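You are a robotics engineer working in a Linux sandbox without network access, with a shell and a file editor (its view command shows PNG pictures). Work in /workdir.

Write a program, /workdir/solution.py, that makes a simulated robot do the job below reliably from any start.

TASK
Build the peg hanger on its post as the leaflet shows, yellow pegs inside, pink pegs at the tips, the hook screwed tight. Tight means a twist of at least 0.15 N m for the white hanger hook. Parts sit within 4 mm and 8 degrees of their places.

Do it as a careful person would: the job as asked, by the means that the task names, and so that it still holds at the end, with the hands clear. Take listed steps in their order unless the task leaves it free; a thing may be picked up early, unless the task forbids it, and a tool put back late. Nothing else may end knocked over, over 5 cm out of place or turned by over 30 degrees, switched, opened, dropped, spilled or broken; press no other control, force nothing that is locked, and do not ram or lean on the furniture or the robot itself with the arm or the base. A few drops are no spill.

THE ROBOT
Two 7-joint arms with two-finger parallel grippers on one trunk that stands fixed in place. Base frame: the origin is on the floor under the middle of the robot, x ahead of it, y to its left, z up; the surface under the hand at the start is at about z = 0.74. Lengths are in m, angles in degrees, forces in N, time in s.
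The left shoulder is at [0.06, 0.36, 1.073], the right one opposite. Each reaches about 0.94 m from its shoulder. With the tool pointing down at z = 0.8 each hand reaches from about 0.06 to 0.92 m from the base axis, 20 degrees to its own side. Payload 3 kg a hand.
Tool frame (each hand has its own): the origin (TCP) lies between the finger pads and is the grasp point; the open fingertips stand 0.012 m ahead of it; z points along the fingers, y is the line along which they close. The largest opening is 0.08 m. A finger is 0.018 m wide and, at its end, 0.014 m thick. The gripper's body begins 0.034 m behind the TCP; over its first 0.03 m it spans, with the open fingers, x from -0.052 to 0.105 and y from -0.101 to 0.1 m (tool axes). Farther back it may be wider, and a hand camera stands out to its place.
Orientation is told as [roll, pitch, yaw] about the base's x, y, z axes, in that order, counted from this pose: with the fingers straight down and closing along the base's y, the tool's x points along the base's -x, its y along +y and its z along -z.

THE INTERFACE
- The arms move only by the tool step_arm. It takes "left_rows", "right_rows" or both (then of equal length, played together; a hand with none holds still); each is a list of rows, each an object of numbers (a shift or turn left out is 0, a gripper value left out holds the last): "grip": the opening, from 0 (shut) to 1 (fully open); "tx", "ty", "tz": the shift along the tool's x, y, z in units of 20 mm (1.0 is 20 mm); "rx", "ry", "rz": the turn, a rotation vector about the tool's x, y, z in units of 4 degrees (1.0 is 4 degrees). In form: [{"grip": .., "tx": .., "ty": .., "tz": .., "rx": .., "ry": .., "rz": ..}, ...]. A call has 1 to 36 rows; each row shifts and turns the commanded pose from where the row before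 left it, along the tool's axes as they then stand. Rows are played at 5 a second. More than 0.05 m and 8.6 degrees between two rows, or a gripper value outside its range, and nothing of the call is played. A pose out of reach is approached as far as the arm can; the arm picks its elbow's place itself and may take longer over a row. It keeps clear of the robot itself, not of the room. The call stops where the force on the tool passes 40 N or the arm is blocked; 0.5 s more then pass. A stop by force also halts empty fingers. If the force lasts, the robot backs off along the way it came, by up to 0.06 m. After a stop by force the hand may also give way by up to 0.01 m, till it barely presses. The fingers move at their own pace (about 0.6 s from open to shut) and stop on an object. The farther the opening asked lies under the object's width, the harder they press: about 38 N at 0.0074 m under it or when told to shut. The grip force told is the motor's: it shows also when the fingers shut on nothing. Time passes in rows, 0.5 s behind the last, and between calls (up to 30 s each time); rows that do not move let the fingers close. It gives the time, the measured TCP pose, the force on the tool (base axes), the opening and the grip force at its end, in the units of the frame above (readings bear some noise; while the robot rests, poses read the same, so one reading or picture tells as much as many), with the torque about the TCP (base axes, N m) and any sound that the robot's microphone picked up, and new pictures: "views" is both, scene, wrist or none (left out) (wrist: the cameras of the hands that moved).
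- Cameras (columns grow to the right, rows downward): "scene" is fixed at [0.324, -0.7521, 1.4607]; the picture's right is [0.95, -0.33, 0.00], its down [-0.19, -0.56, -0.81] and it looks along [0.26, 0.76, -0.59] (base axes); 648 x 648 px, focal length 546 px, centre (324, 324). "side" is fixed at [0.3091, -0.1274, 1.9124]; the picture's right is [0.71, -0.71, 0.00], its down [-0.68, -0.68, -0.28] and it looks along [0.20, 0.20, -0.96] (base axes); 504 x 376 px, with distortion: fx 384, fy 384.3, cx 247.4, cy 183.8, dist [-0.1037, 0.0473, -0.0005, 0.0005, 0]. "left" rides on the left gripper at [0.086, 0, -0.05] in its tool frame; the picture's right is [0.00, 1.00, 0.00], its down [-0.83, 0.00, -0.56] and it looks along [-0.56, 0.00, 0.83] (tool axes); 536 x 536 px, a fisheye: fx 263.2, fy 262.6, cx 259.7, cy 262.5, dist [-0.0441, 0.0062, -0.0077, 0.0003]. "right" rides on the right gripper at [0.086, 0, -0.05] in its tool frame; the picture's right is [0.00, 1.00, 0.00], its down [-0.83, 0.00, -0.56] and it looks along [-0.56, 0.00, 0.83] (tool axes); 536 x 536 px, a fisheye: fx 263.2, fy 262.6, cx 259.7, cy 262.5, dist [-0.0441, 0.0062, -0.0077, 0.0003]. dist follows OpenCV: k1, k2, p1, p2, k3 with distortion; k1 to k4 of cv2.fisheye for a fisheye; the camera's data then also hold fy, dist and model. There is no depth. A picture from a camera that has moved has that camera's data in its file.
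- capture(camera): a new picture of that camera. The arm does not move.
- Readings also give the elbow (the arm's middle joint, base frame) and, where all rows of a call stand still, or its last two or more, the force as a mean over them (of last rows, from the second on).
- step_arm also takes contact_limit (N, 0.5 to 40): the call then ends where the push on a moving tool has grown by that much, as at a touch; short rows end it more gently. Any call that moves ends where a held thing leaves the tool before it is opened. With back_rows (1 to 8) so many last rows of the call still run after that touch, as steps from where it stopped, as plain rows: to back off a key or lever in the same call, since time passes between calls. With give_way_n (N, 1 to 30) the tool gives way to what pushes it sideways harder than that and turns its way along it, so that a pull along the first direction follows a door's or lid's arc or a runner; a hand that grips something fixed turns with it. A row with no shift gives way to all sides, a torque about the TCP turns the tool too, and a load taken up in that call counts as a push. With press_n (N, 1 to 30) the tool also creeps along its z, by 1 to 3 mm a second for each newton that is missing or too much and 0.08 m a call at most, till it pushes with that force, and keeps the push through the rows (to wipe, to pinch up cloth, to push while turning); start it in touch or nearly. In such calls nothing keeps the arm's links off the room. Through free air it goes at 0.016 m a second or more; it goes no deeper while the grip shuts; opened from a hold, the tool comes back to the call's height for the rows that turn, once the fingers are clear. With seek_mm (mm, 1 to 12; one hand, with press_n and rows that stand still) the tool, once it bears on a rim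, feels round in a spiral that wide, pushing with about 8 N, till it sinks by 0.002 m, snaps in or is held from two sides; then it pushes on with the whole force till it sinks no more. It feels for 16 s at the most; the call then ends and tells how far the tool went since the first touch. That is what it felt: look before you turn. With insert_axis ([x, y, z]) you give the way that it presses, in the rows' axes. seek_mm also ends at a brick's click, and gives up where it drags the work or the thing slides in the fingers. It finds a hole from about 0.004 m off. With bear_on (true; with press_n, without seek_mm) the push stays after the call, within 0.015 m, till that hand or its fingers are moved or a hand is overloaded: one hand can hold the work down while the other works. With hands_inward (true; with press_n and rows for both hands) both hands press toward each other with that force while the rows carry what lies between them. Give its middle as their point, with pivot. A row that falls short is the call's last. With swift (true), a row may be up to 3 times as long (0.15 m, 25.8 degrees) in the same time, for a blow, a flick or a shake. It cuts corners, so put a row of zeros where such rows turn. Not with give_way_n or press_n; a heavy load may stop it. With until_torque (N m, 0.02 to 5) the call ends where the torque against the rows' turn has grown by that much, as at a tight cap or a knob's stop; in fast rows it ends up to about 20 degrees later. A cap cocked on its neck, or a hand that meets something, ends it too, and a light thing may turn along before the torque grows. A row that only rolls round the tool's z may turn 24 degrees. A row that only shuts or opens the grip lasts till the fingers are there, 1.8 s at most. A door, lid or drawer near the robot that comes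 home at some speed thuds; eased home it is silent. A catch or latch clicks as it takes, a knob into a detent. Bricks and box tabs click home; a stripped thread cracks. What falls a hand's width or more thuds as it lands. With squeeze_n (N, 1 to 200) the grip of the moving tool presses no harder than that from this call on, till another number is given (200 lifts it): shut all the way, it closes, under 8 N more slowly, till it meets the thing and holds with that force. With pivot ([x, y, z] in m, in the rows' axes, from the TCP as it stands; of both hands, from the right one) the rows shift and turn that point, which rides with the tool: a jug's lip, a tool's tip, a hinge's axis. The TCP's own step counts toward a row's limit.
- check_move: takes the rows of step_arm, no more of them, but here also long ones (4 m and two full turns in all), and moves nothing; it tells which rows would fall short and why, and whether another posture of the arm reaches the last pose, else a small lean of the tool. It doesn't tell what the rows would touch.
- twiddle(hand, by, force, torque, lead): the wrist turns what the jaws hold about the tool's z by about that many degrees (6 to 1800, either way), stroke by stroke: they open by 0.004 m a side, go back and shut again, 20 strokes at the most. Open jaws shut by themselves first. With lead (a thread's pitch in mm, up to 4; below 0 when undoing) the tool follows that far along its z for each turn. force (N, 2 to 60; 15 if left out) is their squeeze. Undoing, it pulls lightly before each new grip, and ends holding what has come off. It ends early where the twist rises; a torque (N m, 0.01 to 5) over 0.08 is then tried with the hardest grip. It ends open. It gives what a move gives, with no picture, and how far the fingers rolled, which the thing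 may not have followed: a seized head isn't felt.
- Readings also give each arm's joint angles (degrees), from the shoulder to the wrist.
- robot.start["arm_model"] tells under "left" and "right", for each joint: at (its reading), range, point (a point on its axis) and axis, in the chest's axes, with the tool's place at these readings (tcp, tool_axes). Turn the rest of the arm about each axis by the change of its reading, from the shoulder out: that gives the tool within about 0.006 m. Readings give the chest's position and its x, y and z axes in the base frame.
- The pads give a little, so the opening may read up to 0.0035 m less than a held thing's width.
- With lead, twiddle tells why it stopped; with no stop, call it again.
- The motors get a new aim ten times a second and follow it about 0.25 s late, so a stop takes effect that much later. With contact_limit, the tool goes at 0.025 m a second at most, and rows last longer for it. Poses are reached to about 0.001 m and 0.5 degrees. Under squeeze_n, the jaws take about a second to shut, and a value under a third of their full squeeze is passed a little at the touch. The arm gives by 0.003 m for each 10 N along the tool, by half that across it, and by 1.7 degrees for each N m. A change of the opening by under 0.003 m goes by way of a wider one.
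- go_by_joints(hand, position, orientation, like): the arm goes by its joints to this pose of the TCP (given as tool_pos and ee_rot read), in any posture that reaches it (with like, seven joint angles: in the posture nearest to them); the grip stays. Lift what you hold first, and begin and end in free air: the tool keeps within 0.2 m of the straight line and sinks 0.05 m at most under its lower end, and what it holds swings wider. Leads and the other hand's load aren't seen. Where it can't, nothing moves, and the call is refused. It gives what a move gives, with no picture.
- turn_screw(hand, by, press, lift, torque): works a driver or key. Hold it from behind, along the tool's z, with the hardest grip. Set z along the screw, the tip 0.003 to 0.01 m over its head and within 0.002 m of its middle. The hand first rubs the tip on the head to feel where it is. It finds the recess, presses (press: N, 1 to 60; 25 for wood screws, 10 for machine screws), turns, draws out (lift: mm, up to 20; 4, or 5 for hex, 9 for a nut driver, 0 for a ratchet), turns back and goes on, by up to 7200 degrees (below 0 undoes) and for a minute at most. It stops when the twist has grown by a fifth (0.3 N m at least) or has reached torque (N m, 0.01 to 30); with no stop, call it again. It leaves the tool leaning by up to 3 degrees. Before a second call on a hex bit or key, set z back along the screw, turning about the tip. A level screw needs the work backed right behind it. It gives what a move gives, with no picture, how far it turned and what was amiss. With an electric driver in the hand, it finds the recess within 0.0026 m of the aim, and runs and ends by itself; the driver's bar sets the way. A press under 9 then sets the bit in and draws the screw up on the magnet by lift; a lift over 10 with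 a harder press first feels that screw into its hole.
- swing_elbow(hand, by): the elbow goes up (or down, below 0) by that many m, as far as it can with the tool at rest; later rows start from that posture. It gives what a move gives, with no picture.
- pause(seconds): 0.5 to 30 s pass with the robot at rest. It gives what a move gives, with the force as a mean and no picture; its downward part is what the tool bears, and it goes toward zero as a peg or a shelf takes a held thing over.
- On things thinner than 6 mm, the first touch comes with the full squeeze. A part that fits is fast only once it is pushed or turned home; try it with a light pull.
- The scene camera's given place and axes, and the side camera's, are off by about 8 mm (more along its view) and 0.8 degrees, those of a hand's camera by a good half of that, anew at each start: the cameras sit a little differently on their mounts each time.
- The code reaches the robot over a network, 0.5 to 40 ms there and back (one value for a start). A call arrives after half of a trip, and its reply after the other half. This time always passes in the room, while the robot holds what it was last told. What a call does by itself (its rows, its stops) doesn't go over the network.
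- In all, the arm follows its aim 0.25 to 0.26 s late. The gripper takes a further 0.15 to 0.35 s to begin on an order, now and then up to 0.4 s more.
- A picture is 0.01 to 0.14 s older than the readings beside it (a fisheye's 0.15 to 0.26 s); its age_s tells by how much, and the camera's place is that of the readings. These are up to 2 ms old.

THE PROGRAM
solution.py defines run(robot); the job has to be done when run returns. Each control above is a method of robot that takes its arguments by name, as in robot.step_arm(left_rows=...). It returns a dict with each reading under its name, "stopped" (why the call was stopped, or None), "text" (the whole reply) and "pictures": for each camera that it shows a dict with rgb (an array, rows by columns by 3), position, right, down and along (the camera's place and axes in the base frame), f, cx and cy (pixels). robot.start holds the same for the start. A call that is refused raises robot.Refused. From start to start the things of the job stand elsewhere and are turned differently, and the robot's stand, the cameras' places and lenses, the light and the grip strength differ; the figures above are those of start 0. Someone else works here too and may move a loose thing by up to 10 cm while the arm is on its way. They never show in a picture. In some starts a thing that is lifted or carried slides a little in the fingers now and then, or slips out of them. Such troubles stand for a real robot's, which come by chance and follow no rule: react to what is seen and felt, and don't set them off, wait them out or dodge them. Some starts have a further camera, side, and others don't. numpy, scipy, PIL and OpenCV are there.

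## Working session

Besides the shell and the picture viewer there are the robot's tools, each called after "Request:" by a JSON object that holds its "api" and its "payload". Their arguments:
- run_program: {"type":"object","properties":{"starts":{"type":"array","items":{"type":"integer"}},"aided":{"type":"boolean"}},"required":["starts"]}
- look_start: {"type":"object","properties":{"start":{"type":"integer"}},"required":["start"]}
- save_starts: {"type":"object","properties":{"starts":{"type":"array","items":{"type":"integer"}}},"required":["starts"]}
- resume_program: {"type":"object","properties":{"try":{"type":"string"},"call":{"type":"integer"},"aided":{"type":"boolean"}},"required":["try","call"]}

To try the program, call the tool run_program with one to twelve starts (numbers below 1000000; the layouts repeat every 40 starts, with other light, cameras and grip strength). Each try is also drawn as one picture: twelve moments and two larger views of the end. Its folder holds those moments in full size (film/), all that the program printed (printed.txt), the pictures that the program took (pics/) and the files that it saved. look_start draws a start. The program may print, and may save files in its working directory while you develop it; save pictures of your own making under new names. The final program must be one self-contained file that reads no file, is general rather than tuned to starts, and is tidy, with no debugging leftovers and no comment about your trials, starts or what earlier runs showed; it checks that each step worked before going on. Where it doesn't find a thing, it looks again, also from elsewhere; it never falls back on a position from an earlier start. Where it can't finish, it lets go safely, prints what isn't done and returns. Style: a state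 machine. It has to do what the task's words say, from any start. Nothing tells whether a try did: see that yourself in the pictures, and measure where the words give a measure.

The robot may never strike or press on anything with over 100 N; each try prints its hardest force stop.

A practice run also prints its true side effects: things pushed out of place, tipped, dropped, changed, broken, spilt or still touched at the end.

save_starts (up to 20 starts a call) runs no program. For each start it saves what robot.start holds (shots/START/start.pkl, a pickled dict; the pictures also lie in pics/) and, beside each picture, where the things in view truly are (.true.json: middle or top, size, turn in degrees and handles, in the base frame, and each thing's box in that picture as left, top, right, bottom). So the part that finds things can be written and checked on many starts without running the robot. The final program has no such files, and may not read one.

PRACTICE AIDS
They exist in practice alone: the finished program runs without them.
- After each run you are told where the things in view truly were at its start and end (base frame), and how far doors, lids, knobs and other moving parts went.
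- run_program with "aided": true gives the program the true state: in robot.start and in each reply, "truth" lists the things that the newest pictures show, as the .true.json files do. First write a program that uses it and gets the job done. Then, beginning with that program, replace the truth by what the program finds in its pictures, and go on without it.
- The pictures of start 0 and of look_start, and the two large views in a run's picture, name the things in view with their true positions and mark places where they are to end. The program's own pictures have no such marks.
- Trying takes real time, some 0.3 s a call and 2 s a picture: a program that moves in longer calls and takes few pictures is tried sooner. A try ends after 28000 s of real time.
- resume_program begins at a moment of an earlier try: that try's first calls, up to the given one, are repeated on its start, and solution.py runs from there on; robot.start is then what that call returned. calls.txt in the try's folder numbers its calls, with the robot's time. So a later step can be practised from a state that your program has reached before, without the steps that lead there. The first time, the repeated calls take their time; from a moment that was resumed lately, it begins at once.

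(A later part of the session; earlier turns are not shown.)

Request:
{"api": "run_program", "payload": {"starts": [0,2,7,9,12,17]}}

```text
start 0: the program ran to its end; ended at 1091 s after 745 calls; force stops 0; side effects: none; picture: runs/021_start0/film.png
truly, at the start (base frame, m): white hanger hub middle [0.777, -0.142, 0.765], turned 111.0 degrees; blue hanger arm middle [0.546, 0.272, 0.75], turned -157.0 degrees; yellow hanger peg middle [0.513, -0.053, 0.778], turned -86.0 degrees; pink hanger peg middle [0.516, -0.103, 0.778], turned -86.0 degrees; blue hanger arm middle [0.422, 0.221, 0.75], turned 61.0 degrees; yellow hanger peg middle [0.565, -0.149, 0.778], turned -86.0 degrees; pink hanger peg middle [0.559, -0.05, 0.778], turned -86.0 degrees; blue hanger arm middle [0.488, 0.482, 0.75], turned -90.0 degrees; yellow hanger peg middle [0.519, -0.152, 0.778], turned -86.0 degrees; pink hanger peg middle [0.562, -0.1, 0.778], turned -86.0 degrees; blue hanger arm middle [0.694, 0.275, 0.75], turned 154.0 degrees; yellow hanger peg middle [0.608, -0.097, 0.778], turned -86.0 degrees; pink hanger peg middle [0.605, -0.047, 0.778], turned -86.0 degrees; blue hanger arm middle [0.602, 0.428, 0.75], turned -107.0 degrees; yellow hanger peg middle [0.611, -0.147, 0.778], turned -86.0 degrees; pink hanger peg middle [0.657, -0.144, 0.778], turned -86.0 degrees
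truly, at the end (base frame, m): white hanger hub middle [0.66, 0.15, 0.843], turned 90.0 degrees; blue hanger arm middle [0.739, 0.196, 0.846], turned 30.0 degrees; yellow hanger peg middle [0.662, 0.055, 0.822], turned -89.0 degrees; pink hanger peg middle [0.535, 0.224, 0.822], turned -29.0 degrees; blue hanger arm middle [0.58, 0.197, 0.846], turned 150.0 degrees; yellow hanger peg middle [0.659, 0.246, 0.822], turned -89.0 degrees; pink hanger peg middle [0.784, 0.223, 0.822], turned -150.0 degrees; blue hanger arm middle [0.739, 0.105, 0.846], turned -29.0 degrees; yellow hanger peg middle [0.577, 0.199, 0.822], turned -30.0 degrees; pink hanger peg middle [0.658, 0.294, 0.822], turned -88.0 degrees; blue hanger arm middle [0.581, 0.103, 0.846], turned -149.0 degrees; yellow hanger peg middle [0.743, 0.198, 0.822], turned -150.0 degrees; pink hanger peg middle [0.785, 0.079, 0.822], turned 150.0 degrees; blue hanger arm middle [0.661, 0.059, 0.846], turned -89.0 degrees; yellow hanger peg middle [0.577, 0.101, 0.822], turned 32.0 degrees; pink hanger peg middle [0.662, 0.007, 0.822], turned -89.0 degrees
Setback: no free way for the left hand.
The hanger is built.

start 2: the program ran to its end; ended at 1054 s after 724 calls; force stops 0; side effects: none; picture: runs/021_start2/film.png
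truly, at the start (base frame, m): white hanger hub middle [0.685, -0.089, 0.765], turned -7.0 degrees; blue hanger arm middle [0.732, 0.286, 0.75], turned 30.0 degrees; yellow hanger peg middle [0.557, -0.236, 0.778], turned -90.0 degrees; pink hanger peg middle [0.557, -0.286, 0.778], turned -90.0 degrees; blue hanger arm middle [0.596, 0.399, 0.75], turned 10.0 degrees; yellow hanger peg middle [0.603, -0.336, 0.778], turned -90.0 degrees; pink hanger peg middle [0.603, -0.236, 0.778], turned -90.0 degrees; blue hanger arm middle [0.857, 0.409, 0.75], turned 9.0 degrees; yellow hanger peg middle [0.557, -0.336, 0.778], turned -90.0 degrees; pink hanger peg middle [0.603, -0.286, 0.778], turned -90.0 degrees; blue hanger arm middle [0.562, -0.062, 0.75], turned 106.0 degrees; yellow hanger peg middle [0.649, -0.285, 0.778], turned -90.0 degrees; pink hanger peg middle [0.649, -0.235, 0.778], turned -90.0 degrees; blue hanger arm middle [0.498, 0.081, 0.75], turned 170.0 degrees; yellow hanger peg middle [0.649, -0.335, 0.778], turned -90.0 degrees; pink hanger peg middle [0.695, -0.335, 0.778], turned -90.0 degrees
truly, at the end (base frame, m): white hanger hub middle [0.66, 0.05, 0.843], turned -30.0 degrees; blue hanger arm middle [0.659, 0.141, 0.846], turned 91.0 degrees; yellow hanger peg middle [0.743, 0.097, 0.822], turned -150.0 degrees; pink hanger peg middle [0.557, -0.286, 0.778], turned -90.0 degrees; blue hanger arm middle [0.582, 0.003, 0.846], turned -149.0 degrees; yellow hanger peg middle [0.61, -0.113, 0.746], turned -131.0 degrees; pink hanger peg middle [0.602, -0.236, 0.778], turned -90.0 degrees; blue hanger arm middle [0.661, -0.042, 0.846], turned -89.0 degrees; yellow hanger peg middle [0.578, 0.001, 0.822], turned -149.0 degrees; pink hanger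 peg middle [0.602, -0.286, 0.778], turned -90.0 degrees; blue hanger arm middle [0.74, 0.004, 0.846], turned -29.0 degrees; yellow hanger peg middle [0.659, 0.146, 0.822], turned -88.0 degrees; pink hanger peg middle [0.648, -0.236, 0.778], turned -90.0 degrees; blue hanger arm middle [0.58, 0.094, 0.846], turned 151.0 degrees; yellow hanger peg middle [0.577, 0.096, 0.822], turned 151.0 degrees; pink hanger peg middle [0.695, -0.335, 0.778], turned -89.0 degrees
Setback: the yellow peg does not go in.
Setback: the yellow peg slipped out.
Looking for the yellow peg that fell.
Setback: the right hand did not arrive (stopped in row 1 (right hand): the held thing left the tool; the commanded pose is now the measured one).
Setback: no yellow peg is in sight.
Setback: no yellow peg is in sight.
Setback: no yellow peg is in sight.
Not done: 1 x yellow peg not placed, 6 x pink peg not placed

start 7: the program ran to its end; ended at 1086 s after 731 calls; force stops 0; side effects: none; picture: runs/021_start7/film.png
truly, at the start (base frame, m): white hanger hub middle [0.758, -0.111, 0.765], turned -122.0 degrees; blue hanger arm middle [0.732, 0.158, 0.75], turned -49.0 degrees; yellow hanger peg middle [0.465, -0.193, 0.778], turned -76.0 degrees; pink hanger peg middle [0.478, -0.241, 0.778], turned -76.0 degrees; blue hanger arm middle [0.65, 0.362, 0.75], turned -26.0 degrees; yellow hanger peg middle [0.535, -0.278, 0.778], turned -76.0 degrees; pink hanger peg middle [0.51, -0.181, 0.778], turned -76.0 degrees; blue hanger arm middle [0.473, 0.279, 0.75], turned 136.0 degrees; yellow hanger peg middle [0.49, -0.289, 0.778], turned -76.0 degrees; pink hanger peg middle [0.522, -0.23, 0.778], turned -76.0 degrees; blue hanger arm middle [0.596, -0.035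, 0.75], turned -130.0 degrees; yellow hanger peg middle [0.567, -0.218, 0.778], turned -76.0 degrees; pink hanger peg middle [0.554, -0.17, 0.778], turned -76.0 degrees; blue hanger arm middle [0.837, 0.385, 0.75], turned -122.0 degrees; yellow hanger peg middle [0.579, -0.267, 0.778], turned -76.0 degrees; pink hanger peg middle [0.624, -0.255, 0.778], turned -76.0 degrees
truly, at the end (base frame, m): white hanger hub middle [0.71, 0.05, 0.843], turned -90.0 degrees; blue hanger arm middle [0.789, 0.095, 0.846], turned 30.0 degrees; yellow hanger peg middle [0.793, 0.097, 0.822], turned -149.0 degrees; pink hanger peg middle [0.584, 0.121, 0.822], turned -29.0 degrees; blue hanger arm middle [0.631, 0.004, 0.846], turned -149.0 degrees; yellow hanger peg middle [0.628, 0.002, 0.822], turned -149.0 degrees; pink hanger peg middle [0.835, 0.121, 0.822], turned -149.0 degrees; blue hanger arm middle [0.708, 0.142, 0.846], turned 91.0 degrees; yellow hanger peg middle [0.708, 0.146, 0.822], turned -88.0 degrees; pink hanger peg middle [0.707, 0.194, 0.822], turned -89.0 degrees; blue hanger arm middle [0.71, -0.042, 0.846], turned -90.0 degrees; yellow hanger peg middle [0.71, -0.046, 0.822], turned -89.0 degrees; pink hanger peg middle [0.835, -0.02, 0.822], turned 151.0 degrees; blue hanger arm middle [0.79, 0.005, 0.846], turned -29.0 degrees; yellow hanger peg middle [0.626, 0.097, 0.822], turned 150.0 degrees; pink hanger peg middle [0.586, -0.023, 0.822], turned -149.0 degrees
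The hanger is built.

start 9: the program ran to its end; ended at 958 s after 691 calls; force stops 0; side effects: none; picture: runs/021_start9/film.png
truly, at the start (base frame, m): white hanger hub middle [0.686, -0.011, 0.765], turned -152.0 degrees; blue hanger arm middle [0.415, 0.408, 0.75], turned 168.0 degrees; yellow hanger peg middle [0.513, -0.135, 0.778], turned -87.0 degrees; pink hanger peg middle [0.516, -0.185, 0.778], turned -87.0 degrees; blue hanger arm middle [0.631, 0.482, 0.75], turned -153.0 degrees; yellow hanger peg middle [0.564, -0.233, 0.778], turned -87.0 degrees; pink hanger peg middle [0.559, -0.133, 0.778], turned -87.0 degrees; blue hanger arm middle [0.68, 0.261, 0.75], turned 24.0 degrees; yellow hanger peg middle [0.518, -0.235, 0.778], turned -87.0 degrees; pink hanger peg middle [0.562, -0.183, 0.778], turned -87.0 degrees; blue hanger arm middle [0.614, 0.369, 0.75], turned -54.0 degrees; yellow hanger peg middle [0.607, -0.18, 0.778], turned -87.0 degrees; pink hanger peg middle [0.605, -0.13, 0.778], turned -87.0 degrees; blue hanger arm middle [0.483, 0.288, 0.75], turned 152.0 degrees; yellow hanger peg middle [0.61, -0.23, 0.778], turned -87.0 degrees; pink hanger peg middle [0.656, -0.228, 0.778], turned -87.0 degrees
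truly, at the end (base frame, m): white hanger hub middle [0.66, 0.15, 0.843], turned -150.0 degrees; blue hanger arm middle [0.739, 0.105, 0.846], turned -29.0 degrees; yellow hanger peg middle [0.743, 0.103, 0.822], turned 151.0 degrees; pink hanger peg middle [0.662, 0.007, 0.822], turned -89.0 degrees; blue hanger arm middle [0.659, 0.242, 0.846], turned 91.0 degrees; yellow hanger peg middle [0.659, 0.246, 0.822], turned -89.0 degrees; pink hanger peg middle [0.784, 0.222, 0.822], turned -150.0 degrees; blue hanger arm middle [0.739, 0.196, 0.846], turned 30.0 degrees; yellow hanger peg middle [0.743, 0.198, 0.822], turned -150.0 degrees; pink hanger peg middle [0.536, 0.077, 0.822], turned 31.0 degrees; blue hanger arm middle [0.661, 0.059, 0.846], turned -89.0 degrees; yellow hanger peg middle [0.577, 0.101, 0.822], turned 31.0 degrees; pink hanger peg middle [0.785, 0.08, 0.822], turned -30.0 degrees; blue hanger arm middle [0.581, 0.103, 0.846], turned -149.0 degrees; yellow hanger peg middle [0.575, 0.196, 0.822], turned 152.0 degrees; pink hanger peg middle [0.533, 0.219, 0.822], turned -27.0 degrees
Setback: the arm is not where it was.
The hanger is built.

start 12: the program ran to its end; ended at 1027 s after 719 calls; force stops 0; side effects: none; picture: runs/021_start12/film.png
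truly, at the start (base frame, m): white hanger hub middle [0.896, -0.086, 0.765], turned 172.0 degrees; blue hanger arm middle [0.647, 0.511, 0.75], turned 13.0 degrees; yellow hanger peg middle [0.468, -0.044, 0.778], turned -121.0 degrees; pink hanger peg middle [0.442, -0.087, 0.778], turned -121.0 degrees; blue hanger arm middle [0.441, 0.104, 0.75], turned -12.0 degrees; yellow hanger peg middle [0.456, -0.154, 0.778], turned -121.0 degrees; pink hanger peg middle [0.507, -0.068, 0.778], turned -121.0 degrees; blue hanger arm middle [0.536, 0.494, 0.75], turned -72.0 degrees; yellow hanger peg middle [0.417, -0.13, 0.778], turned -121.0 degrees; pink hanger peg middle [0.482, -0.111, 0.778], turned -121.0 degrees; blue hanger arm middle [0.717, 0.293, 0.75], turned 94.0 degrees; yellow hanger peg middle [0.522, -0.134, 0.778], turned -121.0 degrees; pink hanger peg middle [0.547, -0.091, 0.778], turned -121.0 degrees; blue hanger arm middle [0.561, 0.326, 0.75], turned -17.0 degrees; yellow hanger peg middle [0.496, -0.177, 0.778], turned -121.0 degrees; pink hanger peg middle [0.536, -0.201, 0.778], turned -121.0 degrees
truly, at the end (base frame, m): white hanger hub middle [0.66, 0.15, 0.843], turned -149.0 degrees; blue hanger arm middle [0.579, 0.194, 0.846], turned 153.0 degrees; yellow hanger peg middle [0.744, 0.103, 0.822], turned 152.0 degrees; pink hanger peg middle [0.657, 0.295, 0.822], turned -89.0 degrees; blue hanger arm middle [0.658, 0.242, 0.846], turned 91.0 degrees; yellow hanger peg middle [0.658, 0.247, 0.822], turned -89.0 degrees; pink hanger peg middle [0.786, 0.08, 0.822], turned 151.0 degrees; blue hanger arm middle [0.582, 0.103, 0.846], turned -148.0 degrees; yellow hanger peg middle [0.579, 0.1, 0.822], turned 32.0 degrees; pink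 hanger peg middle [0.784, 0.225, 0.822], turned -147.0 degrees; blue hanger arm middle [0.739, 0.198, 0.846], turned 32.0 degrees; yellow hanger peg middle [0.743, 0.2, 0.822], turned -149.0 degrees; pink hanger peg middle [0.661, 0.006, 0.822], turned -89.0 degrees; blue hanger arm middle [0.74, 0.105, 0.846], turned -29.0 degrees; yellow hanger peg middle [0.575, 0.195, 0.822], turned -27.0 degrees; pink hanger peg middle [0.538, 0.075, 0.822], turned 33.0 degrees
The hanger is built.

start 17: the program ran to its end; ended at 1022 s after 700 calls; force stops 0; side effects: none; picture: runs/021_start17/film.png
truly, at the start (base frame, m): white hanger hub middle [0.569, 0.037, 0.765], turned -164.0 degrees; blue hanger arm middle [0.484, 0.508, 0.75], turned 132.0 degrees; yellow hanger peg middle [0.508, -0.101, 0.778], turned -83.0 degrees; pink hanger peg middle [0.513, -0.15, 0.778], turned -83.0 degrees; blue hanger arm middle [0.613, 0.294, 0.75], turned 162.0 degrees; yellow hanger peg middle [0.565, -0.195, 0.778], turned -83.0 degrees; pink hanger peg middle [0.553, -0.095, 0.778], turned -83.0 degrees; blue hanger arm middle [0.654, 0.53, 0.75], turned -75.0 degrees; yellow hanger peg middle [0.519, -0.2, 0.778], turned -83.0 degrees; pink hanger peg middle [0.559, -0.145, 0.778], turned -83.0 degrees; blue hanger arm middle [0.451, 0.164, 0.75], turned -42.0 degrees; yellow hanger peg middle [0.605, -0.14, 0.778], turned -83.0 degrees; pink hanger peg middle [0.599, -0.09, 0.778], turned -83.0 degrees; blue hanger arm middle [0.777, 0.445, 0.75], turned -93.0 degrees; yellow hanger peg middle [0.611, -0.189, 0.778], turned -83.0 degrees; pink hanger peg middle [0.656, -0.184, 0.778], turned -83.0 degrees
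truly, at the end (base frame, m): white hanger hub middle [0.66, 0.15, 0.843], turned -150.0 degrees; blue hanger arm middle [0.66, 0.059, 0.846], turned -90.0 degrees; yellow hanger peg middle [0.66, 0.054, 0.822], turned -90.0 degrees; pink hanger peg middle [0.659, 0.294, 0.822], turned -90.0 degrees; blue hanger arm middle [0.739, 0.197, 0.846], turned 31.0 degrees; yellow hanger peg middle [0.577, 0.102, 0.822], turned 31.0 degrees; pink hanger peg middle [0.784, 0.223, 0.822], turned 30.0 degrees; blue hanger arm middle [0.739, 0.104, 0.846], turned -30.0 degrees; yellow hanger peg middle [0.66, 0.246, 0.822], turned -89.0 degrees; pink hanger peg middle [0.536, 0.077, 0.822], turned 30.0 degrees; blue hanger arm middle [0.581, 0.104, 0.846], turned -149.0 degrees; yellow hanger peg middle [0.742, 0.199, 0.822], turned -149.0 degrees; pink hanger peg middle [0.784, 0.079, 0.822], turned -30.0 degrees; blue hanger arm middle [0.58, 0.195, 0.846], turned 151.0 degrees; yellow hanger peg middle [0.576, 0.197, 0.822], turned 151.0 degrees; pink hanger peg middle [0.661, 0.007, 0.822], turned -90.0 degrees
The hanger is built.
```

```bash
cd /workdir; for k in 0 2 7 9 12 17; do echo $k $(grep STATE runs/021_start$k/log.txt | sed -n '1p;$p' | awk '{print $NF}'); done; sed -n 100,118p /tmp/mon.txt; pkill -f "seq 1 200"; for k in 0 2 7 9 12 17; do echo == $k; grep -n "SETBACK" -B3 runs/021_start$k/log.txt | cut -c1-190 | head -30; done
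```

```text
0 21:50:45 22:19:53
2 21:50:47 22:15:52
7 21:50:13 22:19:42
9 21:50:12 22:17:12
12 21:50:12 22:18:43
17 21:50:13 22:17:18
21:59:59
%CPU   RSS COMMAND
 0.7     0 [kdamond.0]
22:00:59
%CPU   RSS COMMAND
 0.7     0 [kdamond.0]
22:01:59
== 0
43-[ 142.8 c88 v18] STATE grasp 21:53:57
44-[ 147.5 c92 v18]   grip 0.0149 [-0.1  0.1 -0.1]
45-[ 148.6 c93 v18] STATE carry 21:54:02
46:[ 148.6 c93 v18] SETBACK carry no free way for the left hand
== 2
362-[ 700.8 c486 v64]   STOPPED stopped in row 6 (left hand): the force on the tool changed by as much as was asked; the commanded pose now lies on the row's line, as far along as the tool g
363-[ 701.8 c487 v64]     slide 53.5 [ 0.9 -0.1 58.3] [ 0.2 -0.2  0.8] True
364-[ 701.8 c487 v64]   inserted to 58.3
365:[ 703.3 c488 v64] SETBACK insert the yellow peg does not go in
--
452-[ 814.7 c571 v73]   grip 0.013 [-0.  -0.4 -0. ]
453-[ 818.2 c572 v73] STATE carry 22:10:47
454-[ 820.9 c573 v73]   SOUND heard: thud
455:[ 820.9 c573 v73] SETBACK carry the yellow peg slipped out
456-[ 820.9 c573 v73] STATE recover 22:10:50
457-[ 820.9 c573 v73] STATE search 22:10:50
458-[ 821.7 c574 v73]   STOPPED stopped in row 1 (right hand): the held thing left the tool; the commanded pose is now the measured one
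459:[ 821.7 c574 v73] SETBACK search the right hand did not arrive (stopped in row 1 (right hand): the held thing left the tool; the commanded pose is now the measured one)
--
494-[ 865.2 c607 v78]   refit yellow peg [5.774e+02 6.000e-01 8.467e+02] [30.5 -0.4  0.1] moved [1.2 0.8] match 0.77
495-[ 865.2 c607 v78]   seated [-0.1 -0.1  1.4] [179.3   0.5   0. ]
496-[ 865.2 c607 v78] STATE choose 22:12:02
497:[ 865.2 c607 v78] SETBACK choose no yellow peg is in sight
--
537-[ 960.6 c667 v96]   read seat yellow peg 0.0
538-[ 960.6 c667 v96] STATE search 22:14:05
539-[ 960.6 c667 v96] STATE choose 22:14:05
540:[ 960.6 c667 v96] SETBACK choose no yellow peg is in sight
--
579-[1050.4 c723 v114]   read seat yellow peg 0.0
580-[1050.4 c723 v114] STATE search 22:15:52
581-[1050.4 c723 v114] STATE choose 22:15:52
582:[1050.4 c723 v114] SETBACK choose no yellow peg is in sight
== 7
== 9
148-[ 272.8 c204 v32] move left arm [469.4 396.1 740. ] [167.7   0.    0. ] -> [691.5 132.6 835.8] [-29.1   0.    0. ] cost 1.6 grasp [25.   0.  13.5] [ -0.   0. 180.]
149-[ 272.8 c204 v32] STATE approach 21:56:58
150-[ 276.8 c207 v33]   refit arm [468.6 397.6 740. ] [167.   0.   0.] moved [1.7 0.7] match 0.13
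151:[ 276.8 c207 v33] SETBACK approach the arm is not where it was
== 12
== 17
```

View /workdir/runs/021_start12/film.png

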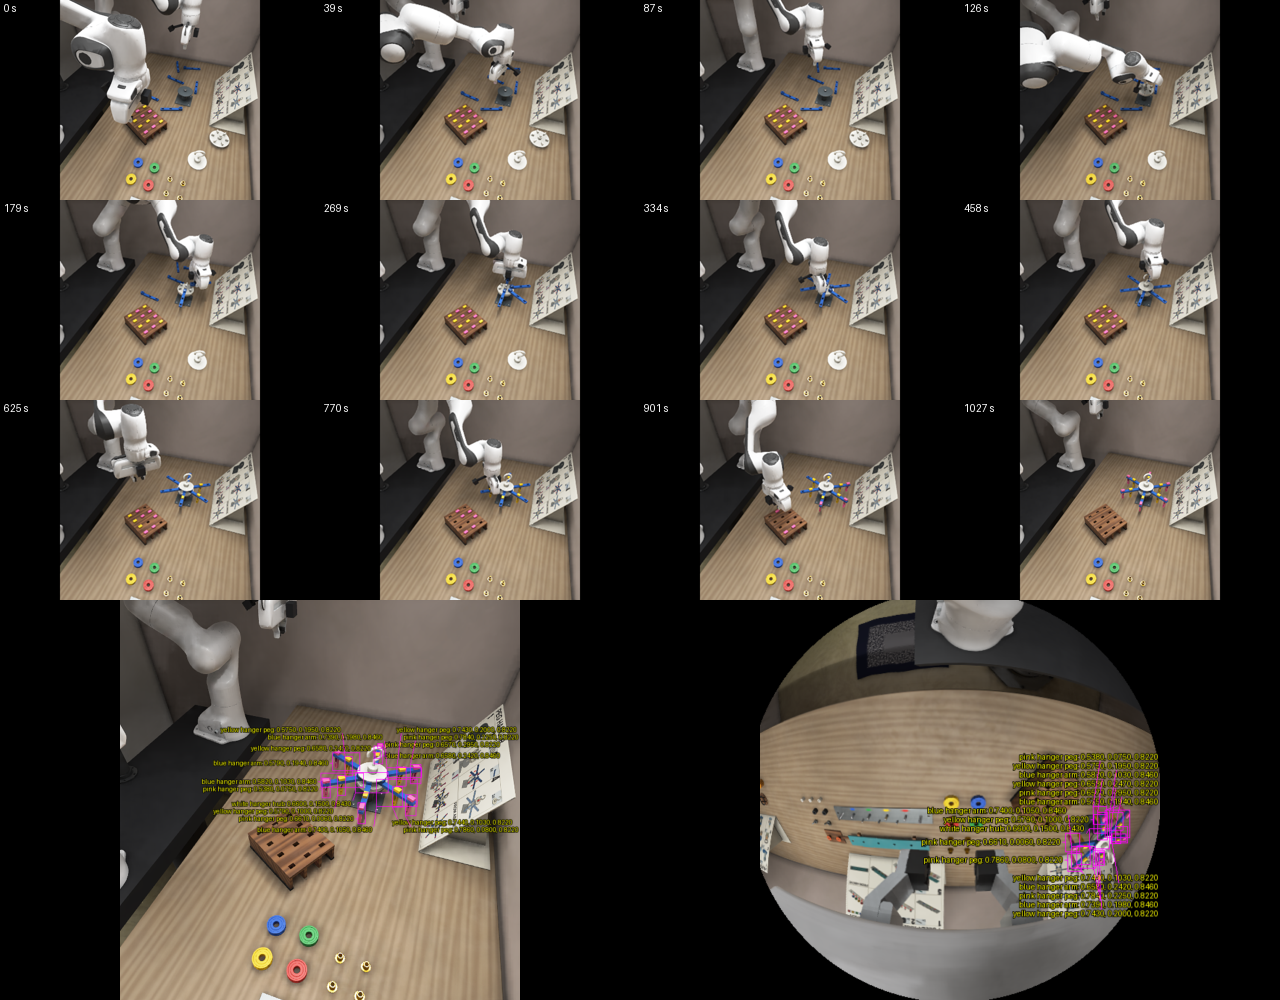

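```bash
cd /workdir; for k in 0 2 7 9 12 17; do echo == $k; grep -h "calib\b\|twist" runs/021_start$k/log.txt | grep -v STATE | cut -c1-220 | sed 's/calib \(left\|right\) . \[[^]]*\]/\1/'; done; grep -v "slide\|STOPPED" runs/021_start12/log.txt | sed -n '/reach_hook/,$p' | grep "refit arm\|twist\|move " | cut -c1-120 | head -90
```

```text
== 0
[  44.7 c32 v9] right [ 3.62  2.72  5.11 -0.24 -0.31  0.27  8.07 -0.27 -0.   -0.    0.   -0.21] 0.77
[  71.7 c48 v14] left [ 1.31  4.29  0.69  0.07  0.2   0.06  0.04  0.02 -0.    0.    0.    0.95] 0.61
[ 535.2 c351 v49]   twist [-2.  -2.8 -2.5 -3.1 -2.3 -2.9]
[ 538.3 c354 v50]   twist [ 0.1 -0.7 -0.3 -1.1 -0.1 -0.5]
[ 541.0 c357 v51]   twist [ 0.6 -0.1  0.1 -0.5  0.4  0. ]
[1084.1 c744 v98]   twist [ 0.1  0.  -0.5 -0.1 -0.6]
== 2
[  36.3 c29 v9] right [-0.45  0.03 -0.83 -0.58 -0.29  0.16 -3.63 -1.54 -0.    0.   -0.   -0.65] 0.71
[  70.8 c53 v14] left [ 3.18 -4.13 -4.42 -0.25 -0.14 -0.08  0.1   0.34  0.   -0.    0.    0.37] 0.72
[ 503.6 c340 v49]   twist [-2.2 -2.3 -2.3 -3.3 -3.1]
[ 506.5 c343 v50]   twist [ 0.2  0.2  0.1  0.2 -0.4 -0.2]
== 7
[  42.7 c32 v9] right [-1.64 -1.93  1.02 -0.16  0.17  0.05 -1.85 -1.13 -0.    0.    0.    0.22] 0.71
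[  71.6 c51 v14] left [-2.   -1.34  5.78 -0.06 -0.29 -0.31 -0.12  0.    0.    0.    0.    0.34] 0.74
[ 553.2 c352 v49]   twist [-2.7 -2.2 -2.7 -2.6 -2.2]
[ 556.0 c355 v50]   twist [-0.6 -0.2 -0.4 -0.3  0.1]
[1079.5 c730 v88]   twist [-0.1  0.7]
== 9
[  37.8 c29 v9] right [-2.99  1.31 -2.92 -0.3  -0.43  0.03  4.81 -6.14 -0.    0.    0.   -0.24] 0.72
[  68.0 c50 v14] left [-2.29 -0.84  4.72 -0.01 -0.01 -0.18  0.02  0.14 -0.    0.    0.    0.31] 0.72
[ 446.5 c329 v48]   twist [-4.4 -3.7 -4.1 -3.8 -3.3 -3.7]
[ 449.4 c332 v49]   twist [-0.4 -0.1 -0.3  0.4 -0.1]
[ 951.0 c690 v87]   twist [0.2 0.3 0.2 0.4 0.4]
== 12
[  41.4 c32 v9] right [ 1.42  1.69 -4.62 -0.34 -0.29 -0.26  9.59  0.76  0.   -0.    0.   -2.14] 0.73
[  68.0 c48 v14] left [-2.79  7.82  7.    0.32  0.27  0.   -0.04 -0.25 -0.    0.    0.    0.59] 0.68
[ 470.3 c314 v46]   twist [-4.2 -3.9 -3.8 -3.5 -4.7]
[ 473.2 c317 v47]   twist [ 0.  -0.1  0.5  0.4 -0.5]
[1021.6 c718 v96]   twist [0.]
== 17
[  42.0 c31 v9] calib right 5 [-9.000e-01 -5.200e-01  1.064e+01  2.600e-01  1.000e-02  7.000e-02
[  71.1 c50 v14] left [ 2.48 -3.13  1.95  0.08  0.37 -0.06  0.   -0.12  0.    0.    0.    0.26] 0.74
[ 491.2 c325 v46]   twist [-2.7 -1.9 -2.5 -2.4 -2.2 -1.9]
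[ 494.2 c328 v47]   twist [-0.3  0.2 -0.1 -0.  -0.1  0.3]
[1015.1 c699 v86]   twist [ 0.2  0.1  0.6 -0. ]
[ 470.3 c314 v46]   refit arm [627.8 134.5 837.3] [-1.53e+02  1.10e+00  1.00e-01] moved [0.5 0.3] match 0.71
[ 470.3 c314 v46]   refit arm [690.4 129.8 836.9] [-32.8   1.6  -0.4] moved [1.  3.5] match 0.77
[ 470.3 c314 v46]   refit arm [629.6 170.  837.8] [147.2   0.6   0.2] moved [0.6 1.1] match 0.9
[ 470.3 c314 v46]   refit arm [657.7 115.6 836.9] [-92.2   2.6   0.1] moved [1.2 0.1] match 0.74
[ 470.3 c314 v46]   refit arm [691.7 167.1 837.7] [25.3  1.1  0. ] moved [0. 0.] match 0.0
[ 470.3 c314 v46]   refit arm [662.2 186.2 837.1] [86.   0.9  0.1] moved [0.4 0.6] match 0.91
[ 470.3 c314 v46]   twist [-4.2 -3.9 -3.8 -3.5 -4.7]
[ 473.2 c317 v47]   refit arm [629.1 132.1 837.4] [-1.487e+02  1.000e+00  1.000e-01] moved [0.2 0.3] match 0.67
[ 473.2 c317 v47]   refit arm [691.5 131.7 836.9] [-28.9   0.9  -0.3] moved [0.3 0.6] match 0.9
[ 473.2 c317 v47]   refit arm [628.2 167.5 837.8] [1.515e+02 3.000e-01 1.000e-01] moved [0.4 0.4] match 0.87
[ 473.2 c317 v47]   refit arm [660.  116.5 837. ] [-88.3   2.1   0.1] moved [1.  0.6] match 0.77
[ 473.2 c317 v47]   refit arm [690.5 169.3 837.7] [29.3  1.1  0. ] moved [0. 0.] match 0.0
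[ 473.2 c317 v47]   refit arm [659.5 186.1 837. ] [90.2  0.8  0.1] moved [0.3 0.2] match 0.91
[ 473.2 c317 v47]   twist [ 0.  -0.1  0.5  0.4 -0.5]
[ 476.7 c319 v47] move left yellow peg [465.4 -46.4 803. ] [-120.5    0.     0. ] -> [744.3 102.7 845.8] [151.1   0.    
[ 497.3 c332 v49]   refit arm [690.7 132.2 837. ] [-29.1   0.7  -0.3] moved [0.9 0.3] match 0.75
[ 516.2 c349 v50]   refit arm [629.1 132.1 837.4] [-1.487e+02  1.000e+00  1.000e-01] moved [0. 0.] match 0.0
[ 516.2 c349 v50]   refit arm [690.3 132.3 837.3] [-29.2   0.4  -0.3] moved [0.6 0.4] match 0.69
[ 516.2 c349 v50]   refit arm [628.2 167.4 837.8] [1.513e+02 4.000e-01 1.000e-01] moved [0.1 0.2] match 0.46
[ 516.2 c349 v50]   refit arm [659.7 116.1 837.2] [-91.2   1.4   0.1] moved [0.6 3. ] match 0.71
[ 516.2 c349 v50]   refit arm [690.7 167.9 837.3] [31.5  0.5  0. ] moved [1.4 2.3] match 0.91
[ 516.2 c349 v50]   refit arm [659.5 186.1 837. ] [90.2  0.8  0.1] moved [0. 0.] match 0.0
[ 516.2 c349 v50] move right yellow peg [ 587.1 -115.6  803.1] [-120.7    0.     0. ] -> [658.4  55.8 845.5] [-91.2   0.
[ 547.9 c369 v52]   refit arm [659.5 114.9 837.1] [-89.1   1.5   0.1] moved [1.2 2.1] match 0.85
[ 564.0 c382 v53]   refit arm [628.8 131.3 837.2] [-1.492e+02  8.000e-01  1.000e-01] moved [0.8 0.5] match 0.96
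[ 564.0 c382 v53]   refit arm [690.1 132.1 837.1] [-28.7   0.6  -0.3] moved [0.3 0.5] match 0.86
[ 564.0 c382 v53]   refit arm [628.2 167.4 837.8] [1.517e+02 3.000e-01 1.000e-01] moved [0.1 0.2] match 0.81
[ 564.0 c382 v53]   refit arm [659.7 114.9 836.6] [-89.2   1.3   0.1] moved [0.5 0.2] match 0.8
[ 564.0 c382 v53]   refit arm [690.7 167.9 837.3] [31.5  0.5  0. ] moved [0. 0.] match 0.0
[ 564.0 c382 v53]   refit arm [659.1 186.1 837. ] [91.1  0.7  0.1] moved [0.3 0.9] match 0.57
[ 564.0 c382 v53] move left yellow peg [ 521.4 -134.6  802.3] [-120.4    0.     0. ] -> [742.1 199.4 846.6] [-148.5    0
[ 589.4 c397 v55]   refit arm [690.8 167.8 837.3] [30.7  0.4  0.1] moved [0.2 0.8] match 0.58
[ 607.5 c413 v56]   refit arm [628.8 131.3 837.2] [-1.492e+02  8.000e-01  1.000e-01] moved [0. 0.] match 0.0
[ 607.5 c413 v56]   refit arm [691.4 132.1 837.1] [-29.1   0.1  -0.2] moved [1.3 0.7] match 0.93
[ 607.5 c413 v56]   refit arm [628.2 167.4 837.8] [1.517e+02 3.000e-01 1.000e-01] moved [0. 0.] match 0.0
[ 607.5 c413 v56]   refit arm [659.7 114.9 836.6] [-89.2   1.3   0.1] moved [0. 0.] match 0.0
[ 607.5 c413 v56]   refit arm [691.2 167.8 836.7] [31.2  0.2  0.1] moved [0.7 0.5] match 0.76
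[ 607.5 c413 v56]   refit arm [660.1 186.1 836.9] [90.8  0.2  0.1] moved [0.7 0.9] match 0.94
[ 607.5 c413 v56] move left yellow peg [ 456.5 -154.1  803.1] [-120.7    0.     0. ] -> [659.3 246.3 846.4] [-89.2   0. 
[ 617.6 c419 v58] move left yellow peg [ 454.8 -152.7  803.1] [-120.5    0.     0. ] -> [659.3 246.3 846.4] [-89.2   0. 
[ 625.8 c425 v60] move left yellow peg [ 454.8 -152.9  803.1] [-120.6    0.     0. ] -> [659.3 246.3 846.4] [-89.2   0. 
[ 634.3 c431 v62] move left yellow peg [ 455.1 -153.1  803.1] [-120.5    0.     0. ] -> [659.3 246.3 846.4] [-89.2   0. 
[ 642.5 c437 v64] move left yellow peg [ 455.1 -152.8  803.1] [-120.5    0.     0. ] -> [659.3 246.3 846.4] [-89.2   0. 
[ 660.9 c449 v66]   refit arm [659.9 186.  836.9] [90.  -0.   0.1] moved [0.3 0.9] match 0.62
[ 672.0 c459 v67]   refit arm [660.  186.1 836.9] [90.3 -0.1  0.1] moved [0.2 0.3] match 0.85
[ 681.5 c466 v68]   refit arm [659.7 186.  836.9] [90.4 -0.2  0.1] moved [0.3 0.2] match 0.85
[ 698.0 c480 v69]   refit arm [628.8 131.3 837.2] [-1.492e+02  8.000e-01  1.000e-01] moved [0. 0.] match 0.0
[ 698.0 c480 v69]   refit arm [691.4 132.1 837.1] [-29.1   0.1  -0.2] moved [0. 0.] match 0.0
[ 698.0 c480 v69]   refit arm [629.1 168.2 837.3] [1.526e+02 3.000e-01 1.000e-01] moved [1.3 0.8] match 0.91
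[ 698.0 c480 v69]   refit arm [659.9 115.1 836.2] [-88.8   2.    0.1] moved [0.4 0.8] match 0.0
[ 698.0 c480 v69]   refit arm [691.9 168.5 836.7] [31.4 -0.1  0.1] moved [1.  0.4] match 0.9
[ 698.0 c480 v69]   refit arm [660.2 186.2 836.7] [91.3 -0.3  0.1] moved [0.6 0.9] match 0.78
[ 698.0 c480 v69] move left yellow peg [ 496.6 -177.7  803.4] [-120.9    0.     0. ] -> [575.8 195.9 846.8] [-27.4   0. 
[ 717.3 c491 v71]   refit arm [628.9 168.1 837.3] [1.518e+02 2.000e-01 1.000e-01] moved [0.3 0.8] match 0.78
[ 736.1 c507 v72]   refit arm [628.9 131.7 837. ] [-1.478e+02  4.000e-01  1.000e-01] moved [0.7 1. ] match 0.89
[ 736.1 c507 v72]   refit arm [691.4 132.2 837. ] [-30.    0.2  -0.2] moved [0.3 1.4] match 0.22
[ 736.1 c507 v72]   refit arm [629.1 168.1 837. ] [ 1.522e+02 -0.000e+00  1.000e-01] moved [0.5 0.2] match 0.83
[ 736.1 c507 v72]   refit arm [660.  114.9 836.6] [-88.7   1.3   0.1] moved [0. 0.] match 0.0
[ 736.1 c507 v72]   refit arm [691.7 168.8 836.7] [31.9 -0.1  0.1] moved [0. 0.] match 0.0
[ 736.1 c507 v72]   refit arm [660.1 186.6 836.8] [91.6 -0.4  0.1] moved [0.4 0.2] match 0.88
[ 736.1 c507 v72] move left yellow peg [ 417.3 -130.6  803.7] [-120.6    0.     0. ] -> [578.   99.6 846.4] [32.2  0.   
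[ 756.1 c518 v74]   refit arm [629.1 132.2 837.1] [-1.486e+02  3.000e-01  1.000e-01] moved [0.6 0.8] match 0.85
[ 772.5 c531 v75]   refit arm [629.4 132.6 837. ] [-1.484e+02 -1.000e-01  1.000e-01] moved [0.7 0.4] match 0.81
[ 772.5 c531 v75]   refit arm [691.7 132.7 837.1] [-28.1   0.1  -0.2] moved [0. 0.] match 0.0
[ 772.5 c531 v75]   refit arm [628.7 168.1 837. ] [ 1.524e+02 -1.000e-01  1.000e-01] moved [0.4 0.3] match 0.89
[ 772.5 c531 v75]   refit arm [660.4 114.  836.9] [-87.9   0.6   0.1] moved [1.  0.7] match 0.92
[ 772.5 c531 v75]   refit arm [691.6 169.  836.7] [32.  -0.1  0.1] moved [0.1 0.4] match 0.17
[ 772.5 c531 v75]   refit arm [659.8 186.6 836.8] [92.1 -0.4  0.1] moved [0. 0.] match 0.0
[ 772.5 c531 v75] move left pink peg [508.  -68.2 803.6] [-120.7    0.     0. ] -> [787.2  81.7 846.8] [151.9   0.    0.
[ 792.6 c542 v77]   refit arm [691.6 132.5 837.1] [-29.    0.1  -0.2] moved [0.2 0.9] match 0.84
[ 811.6 c558 v78]   refit arm [629.1 133.1 837. ] [-1.494e+02 -1.000e-01  1.000e-01] moved [0. 0.] match 0.0
[ 811.6 c558 v78]   refit arm [691.3 132.3 837. ] [-29.1   0.1  -0.2] moved [0.3 0.9] match 0.6
[ 811.6 c558 v78]   refit arm [629.  168.7 837. ] [ 1.514e+02 -1.000e-01  1.000e-01] moved [0. 0.] match 0.0
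[ 811.6 c558 v78]   refit arm [660.4 113.8 836.8] [-89.3   0.4   0.1] moved [0.7 0.5] match 0.93
[ 811.6 c558 v78]   refit arm [691.4 168.4 836.7] [32.   0.   0.1] moved [0.5 0.6] match 0.89
[ 811.6 c558 v78]   refit arm [660.5 186.6 836.8] [91.1 -0.4  0.1] moved [0. 0.] match 0.0
[ 811.6 c558 v78] move left pink peg [547.5 -91.9 803.3] [-120.6    0.     0. ] -> [661.7   5.5 845.9] [-89.3   0.    0.
[ 830.1 c572 v80]   refit arm [660.6 114.5 836.8] [-89.    0.2   0.1] moved [0.7 0.3] match 0.69
[ 848.2 c588 v81]   refit arm [629.2 132.3 837.1] [-1.478e+02 -3.000e-01  1.000e-01] moved [0.4 0.7] match 0.85
[ 848.2 c588 v81]   refit arm [691.1 134.4 837.1] [-29.5  -0.   -0.2] moved [1.6 1.4] match 0.7
[ 848.2 c588 v81]   refit arm [628.7 168.1 837. ] [ 1.524e+02 -1.000e-01  1.000e-01] moved [0. 0.] match 0.0
[ 848.2 c588 v81]   refit arm [661.  114.5 836.9] [-89.1   0.1   0.1] moved [0.2 1.1] match 0.65
[ 848.2 c588 v81]   refit arm [691.1 169.  836.7] [33.   0.   0.1] moved [0. 0.] match 0.0
[ 848.2 c588 v81]   refit arm [659.8 186.6 836.8] [92.1 -0.4  0.1] moved [0. 0.] match 0.0
[ 848.2 c588 v81] move left pink peg [ 481.9 -111.6  803.3] [-120.4    0.     0. ] -> [781.8 228.  846.5] [-147.    0.  
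[ 865.7 c599 v83]   refit arm [691.2 168.3 836.8] [31.7 -0.1  0.1] moved [0.6 1.3] match 0.79
[ 876.6 c609 v84]   refit arm [691.4 168.2 836.7] [31.9 -0.1  0.1] moved [0.2 0.2] match 0.81
[ 895.1 c625 v85]   refit arm [629.3 132.  837.1] [-1.473e+02 -3.000e-01  1.000e-01] moved [0. 0.] match 0.0
[ 895.1 c625 v85]   refit arm [691.7 134.  837.4] [-28.8  -0.2  -0.2] moved [0.8 0.3] match 0.67
[ 895.1 c625 v85]   refit arm [628.5 167.8 837. ] [ 1.529e+02 -1.000e-01  1.000e-01] moved [0. 0.] match 0.0
```

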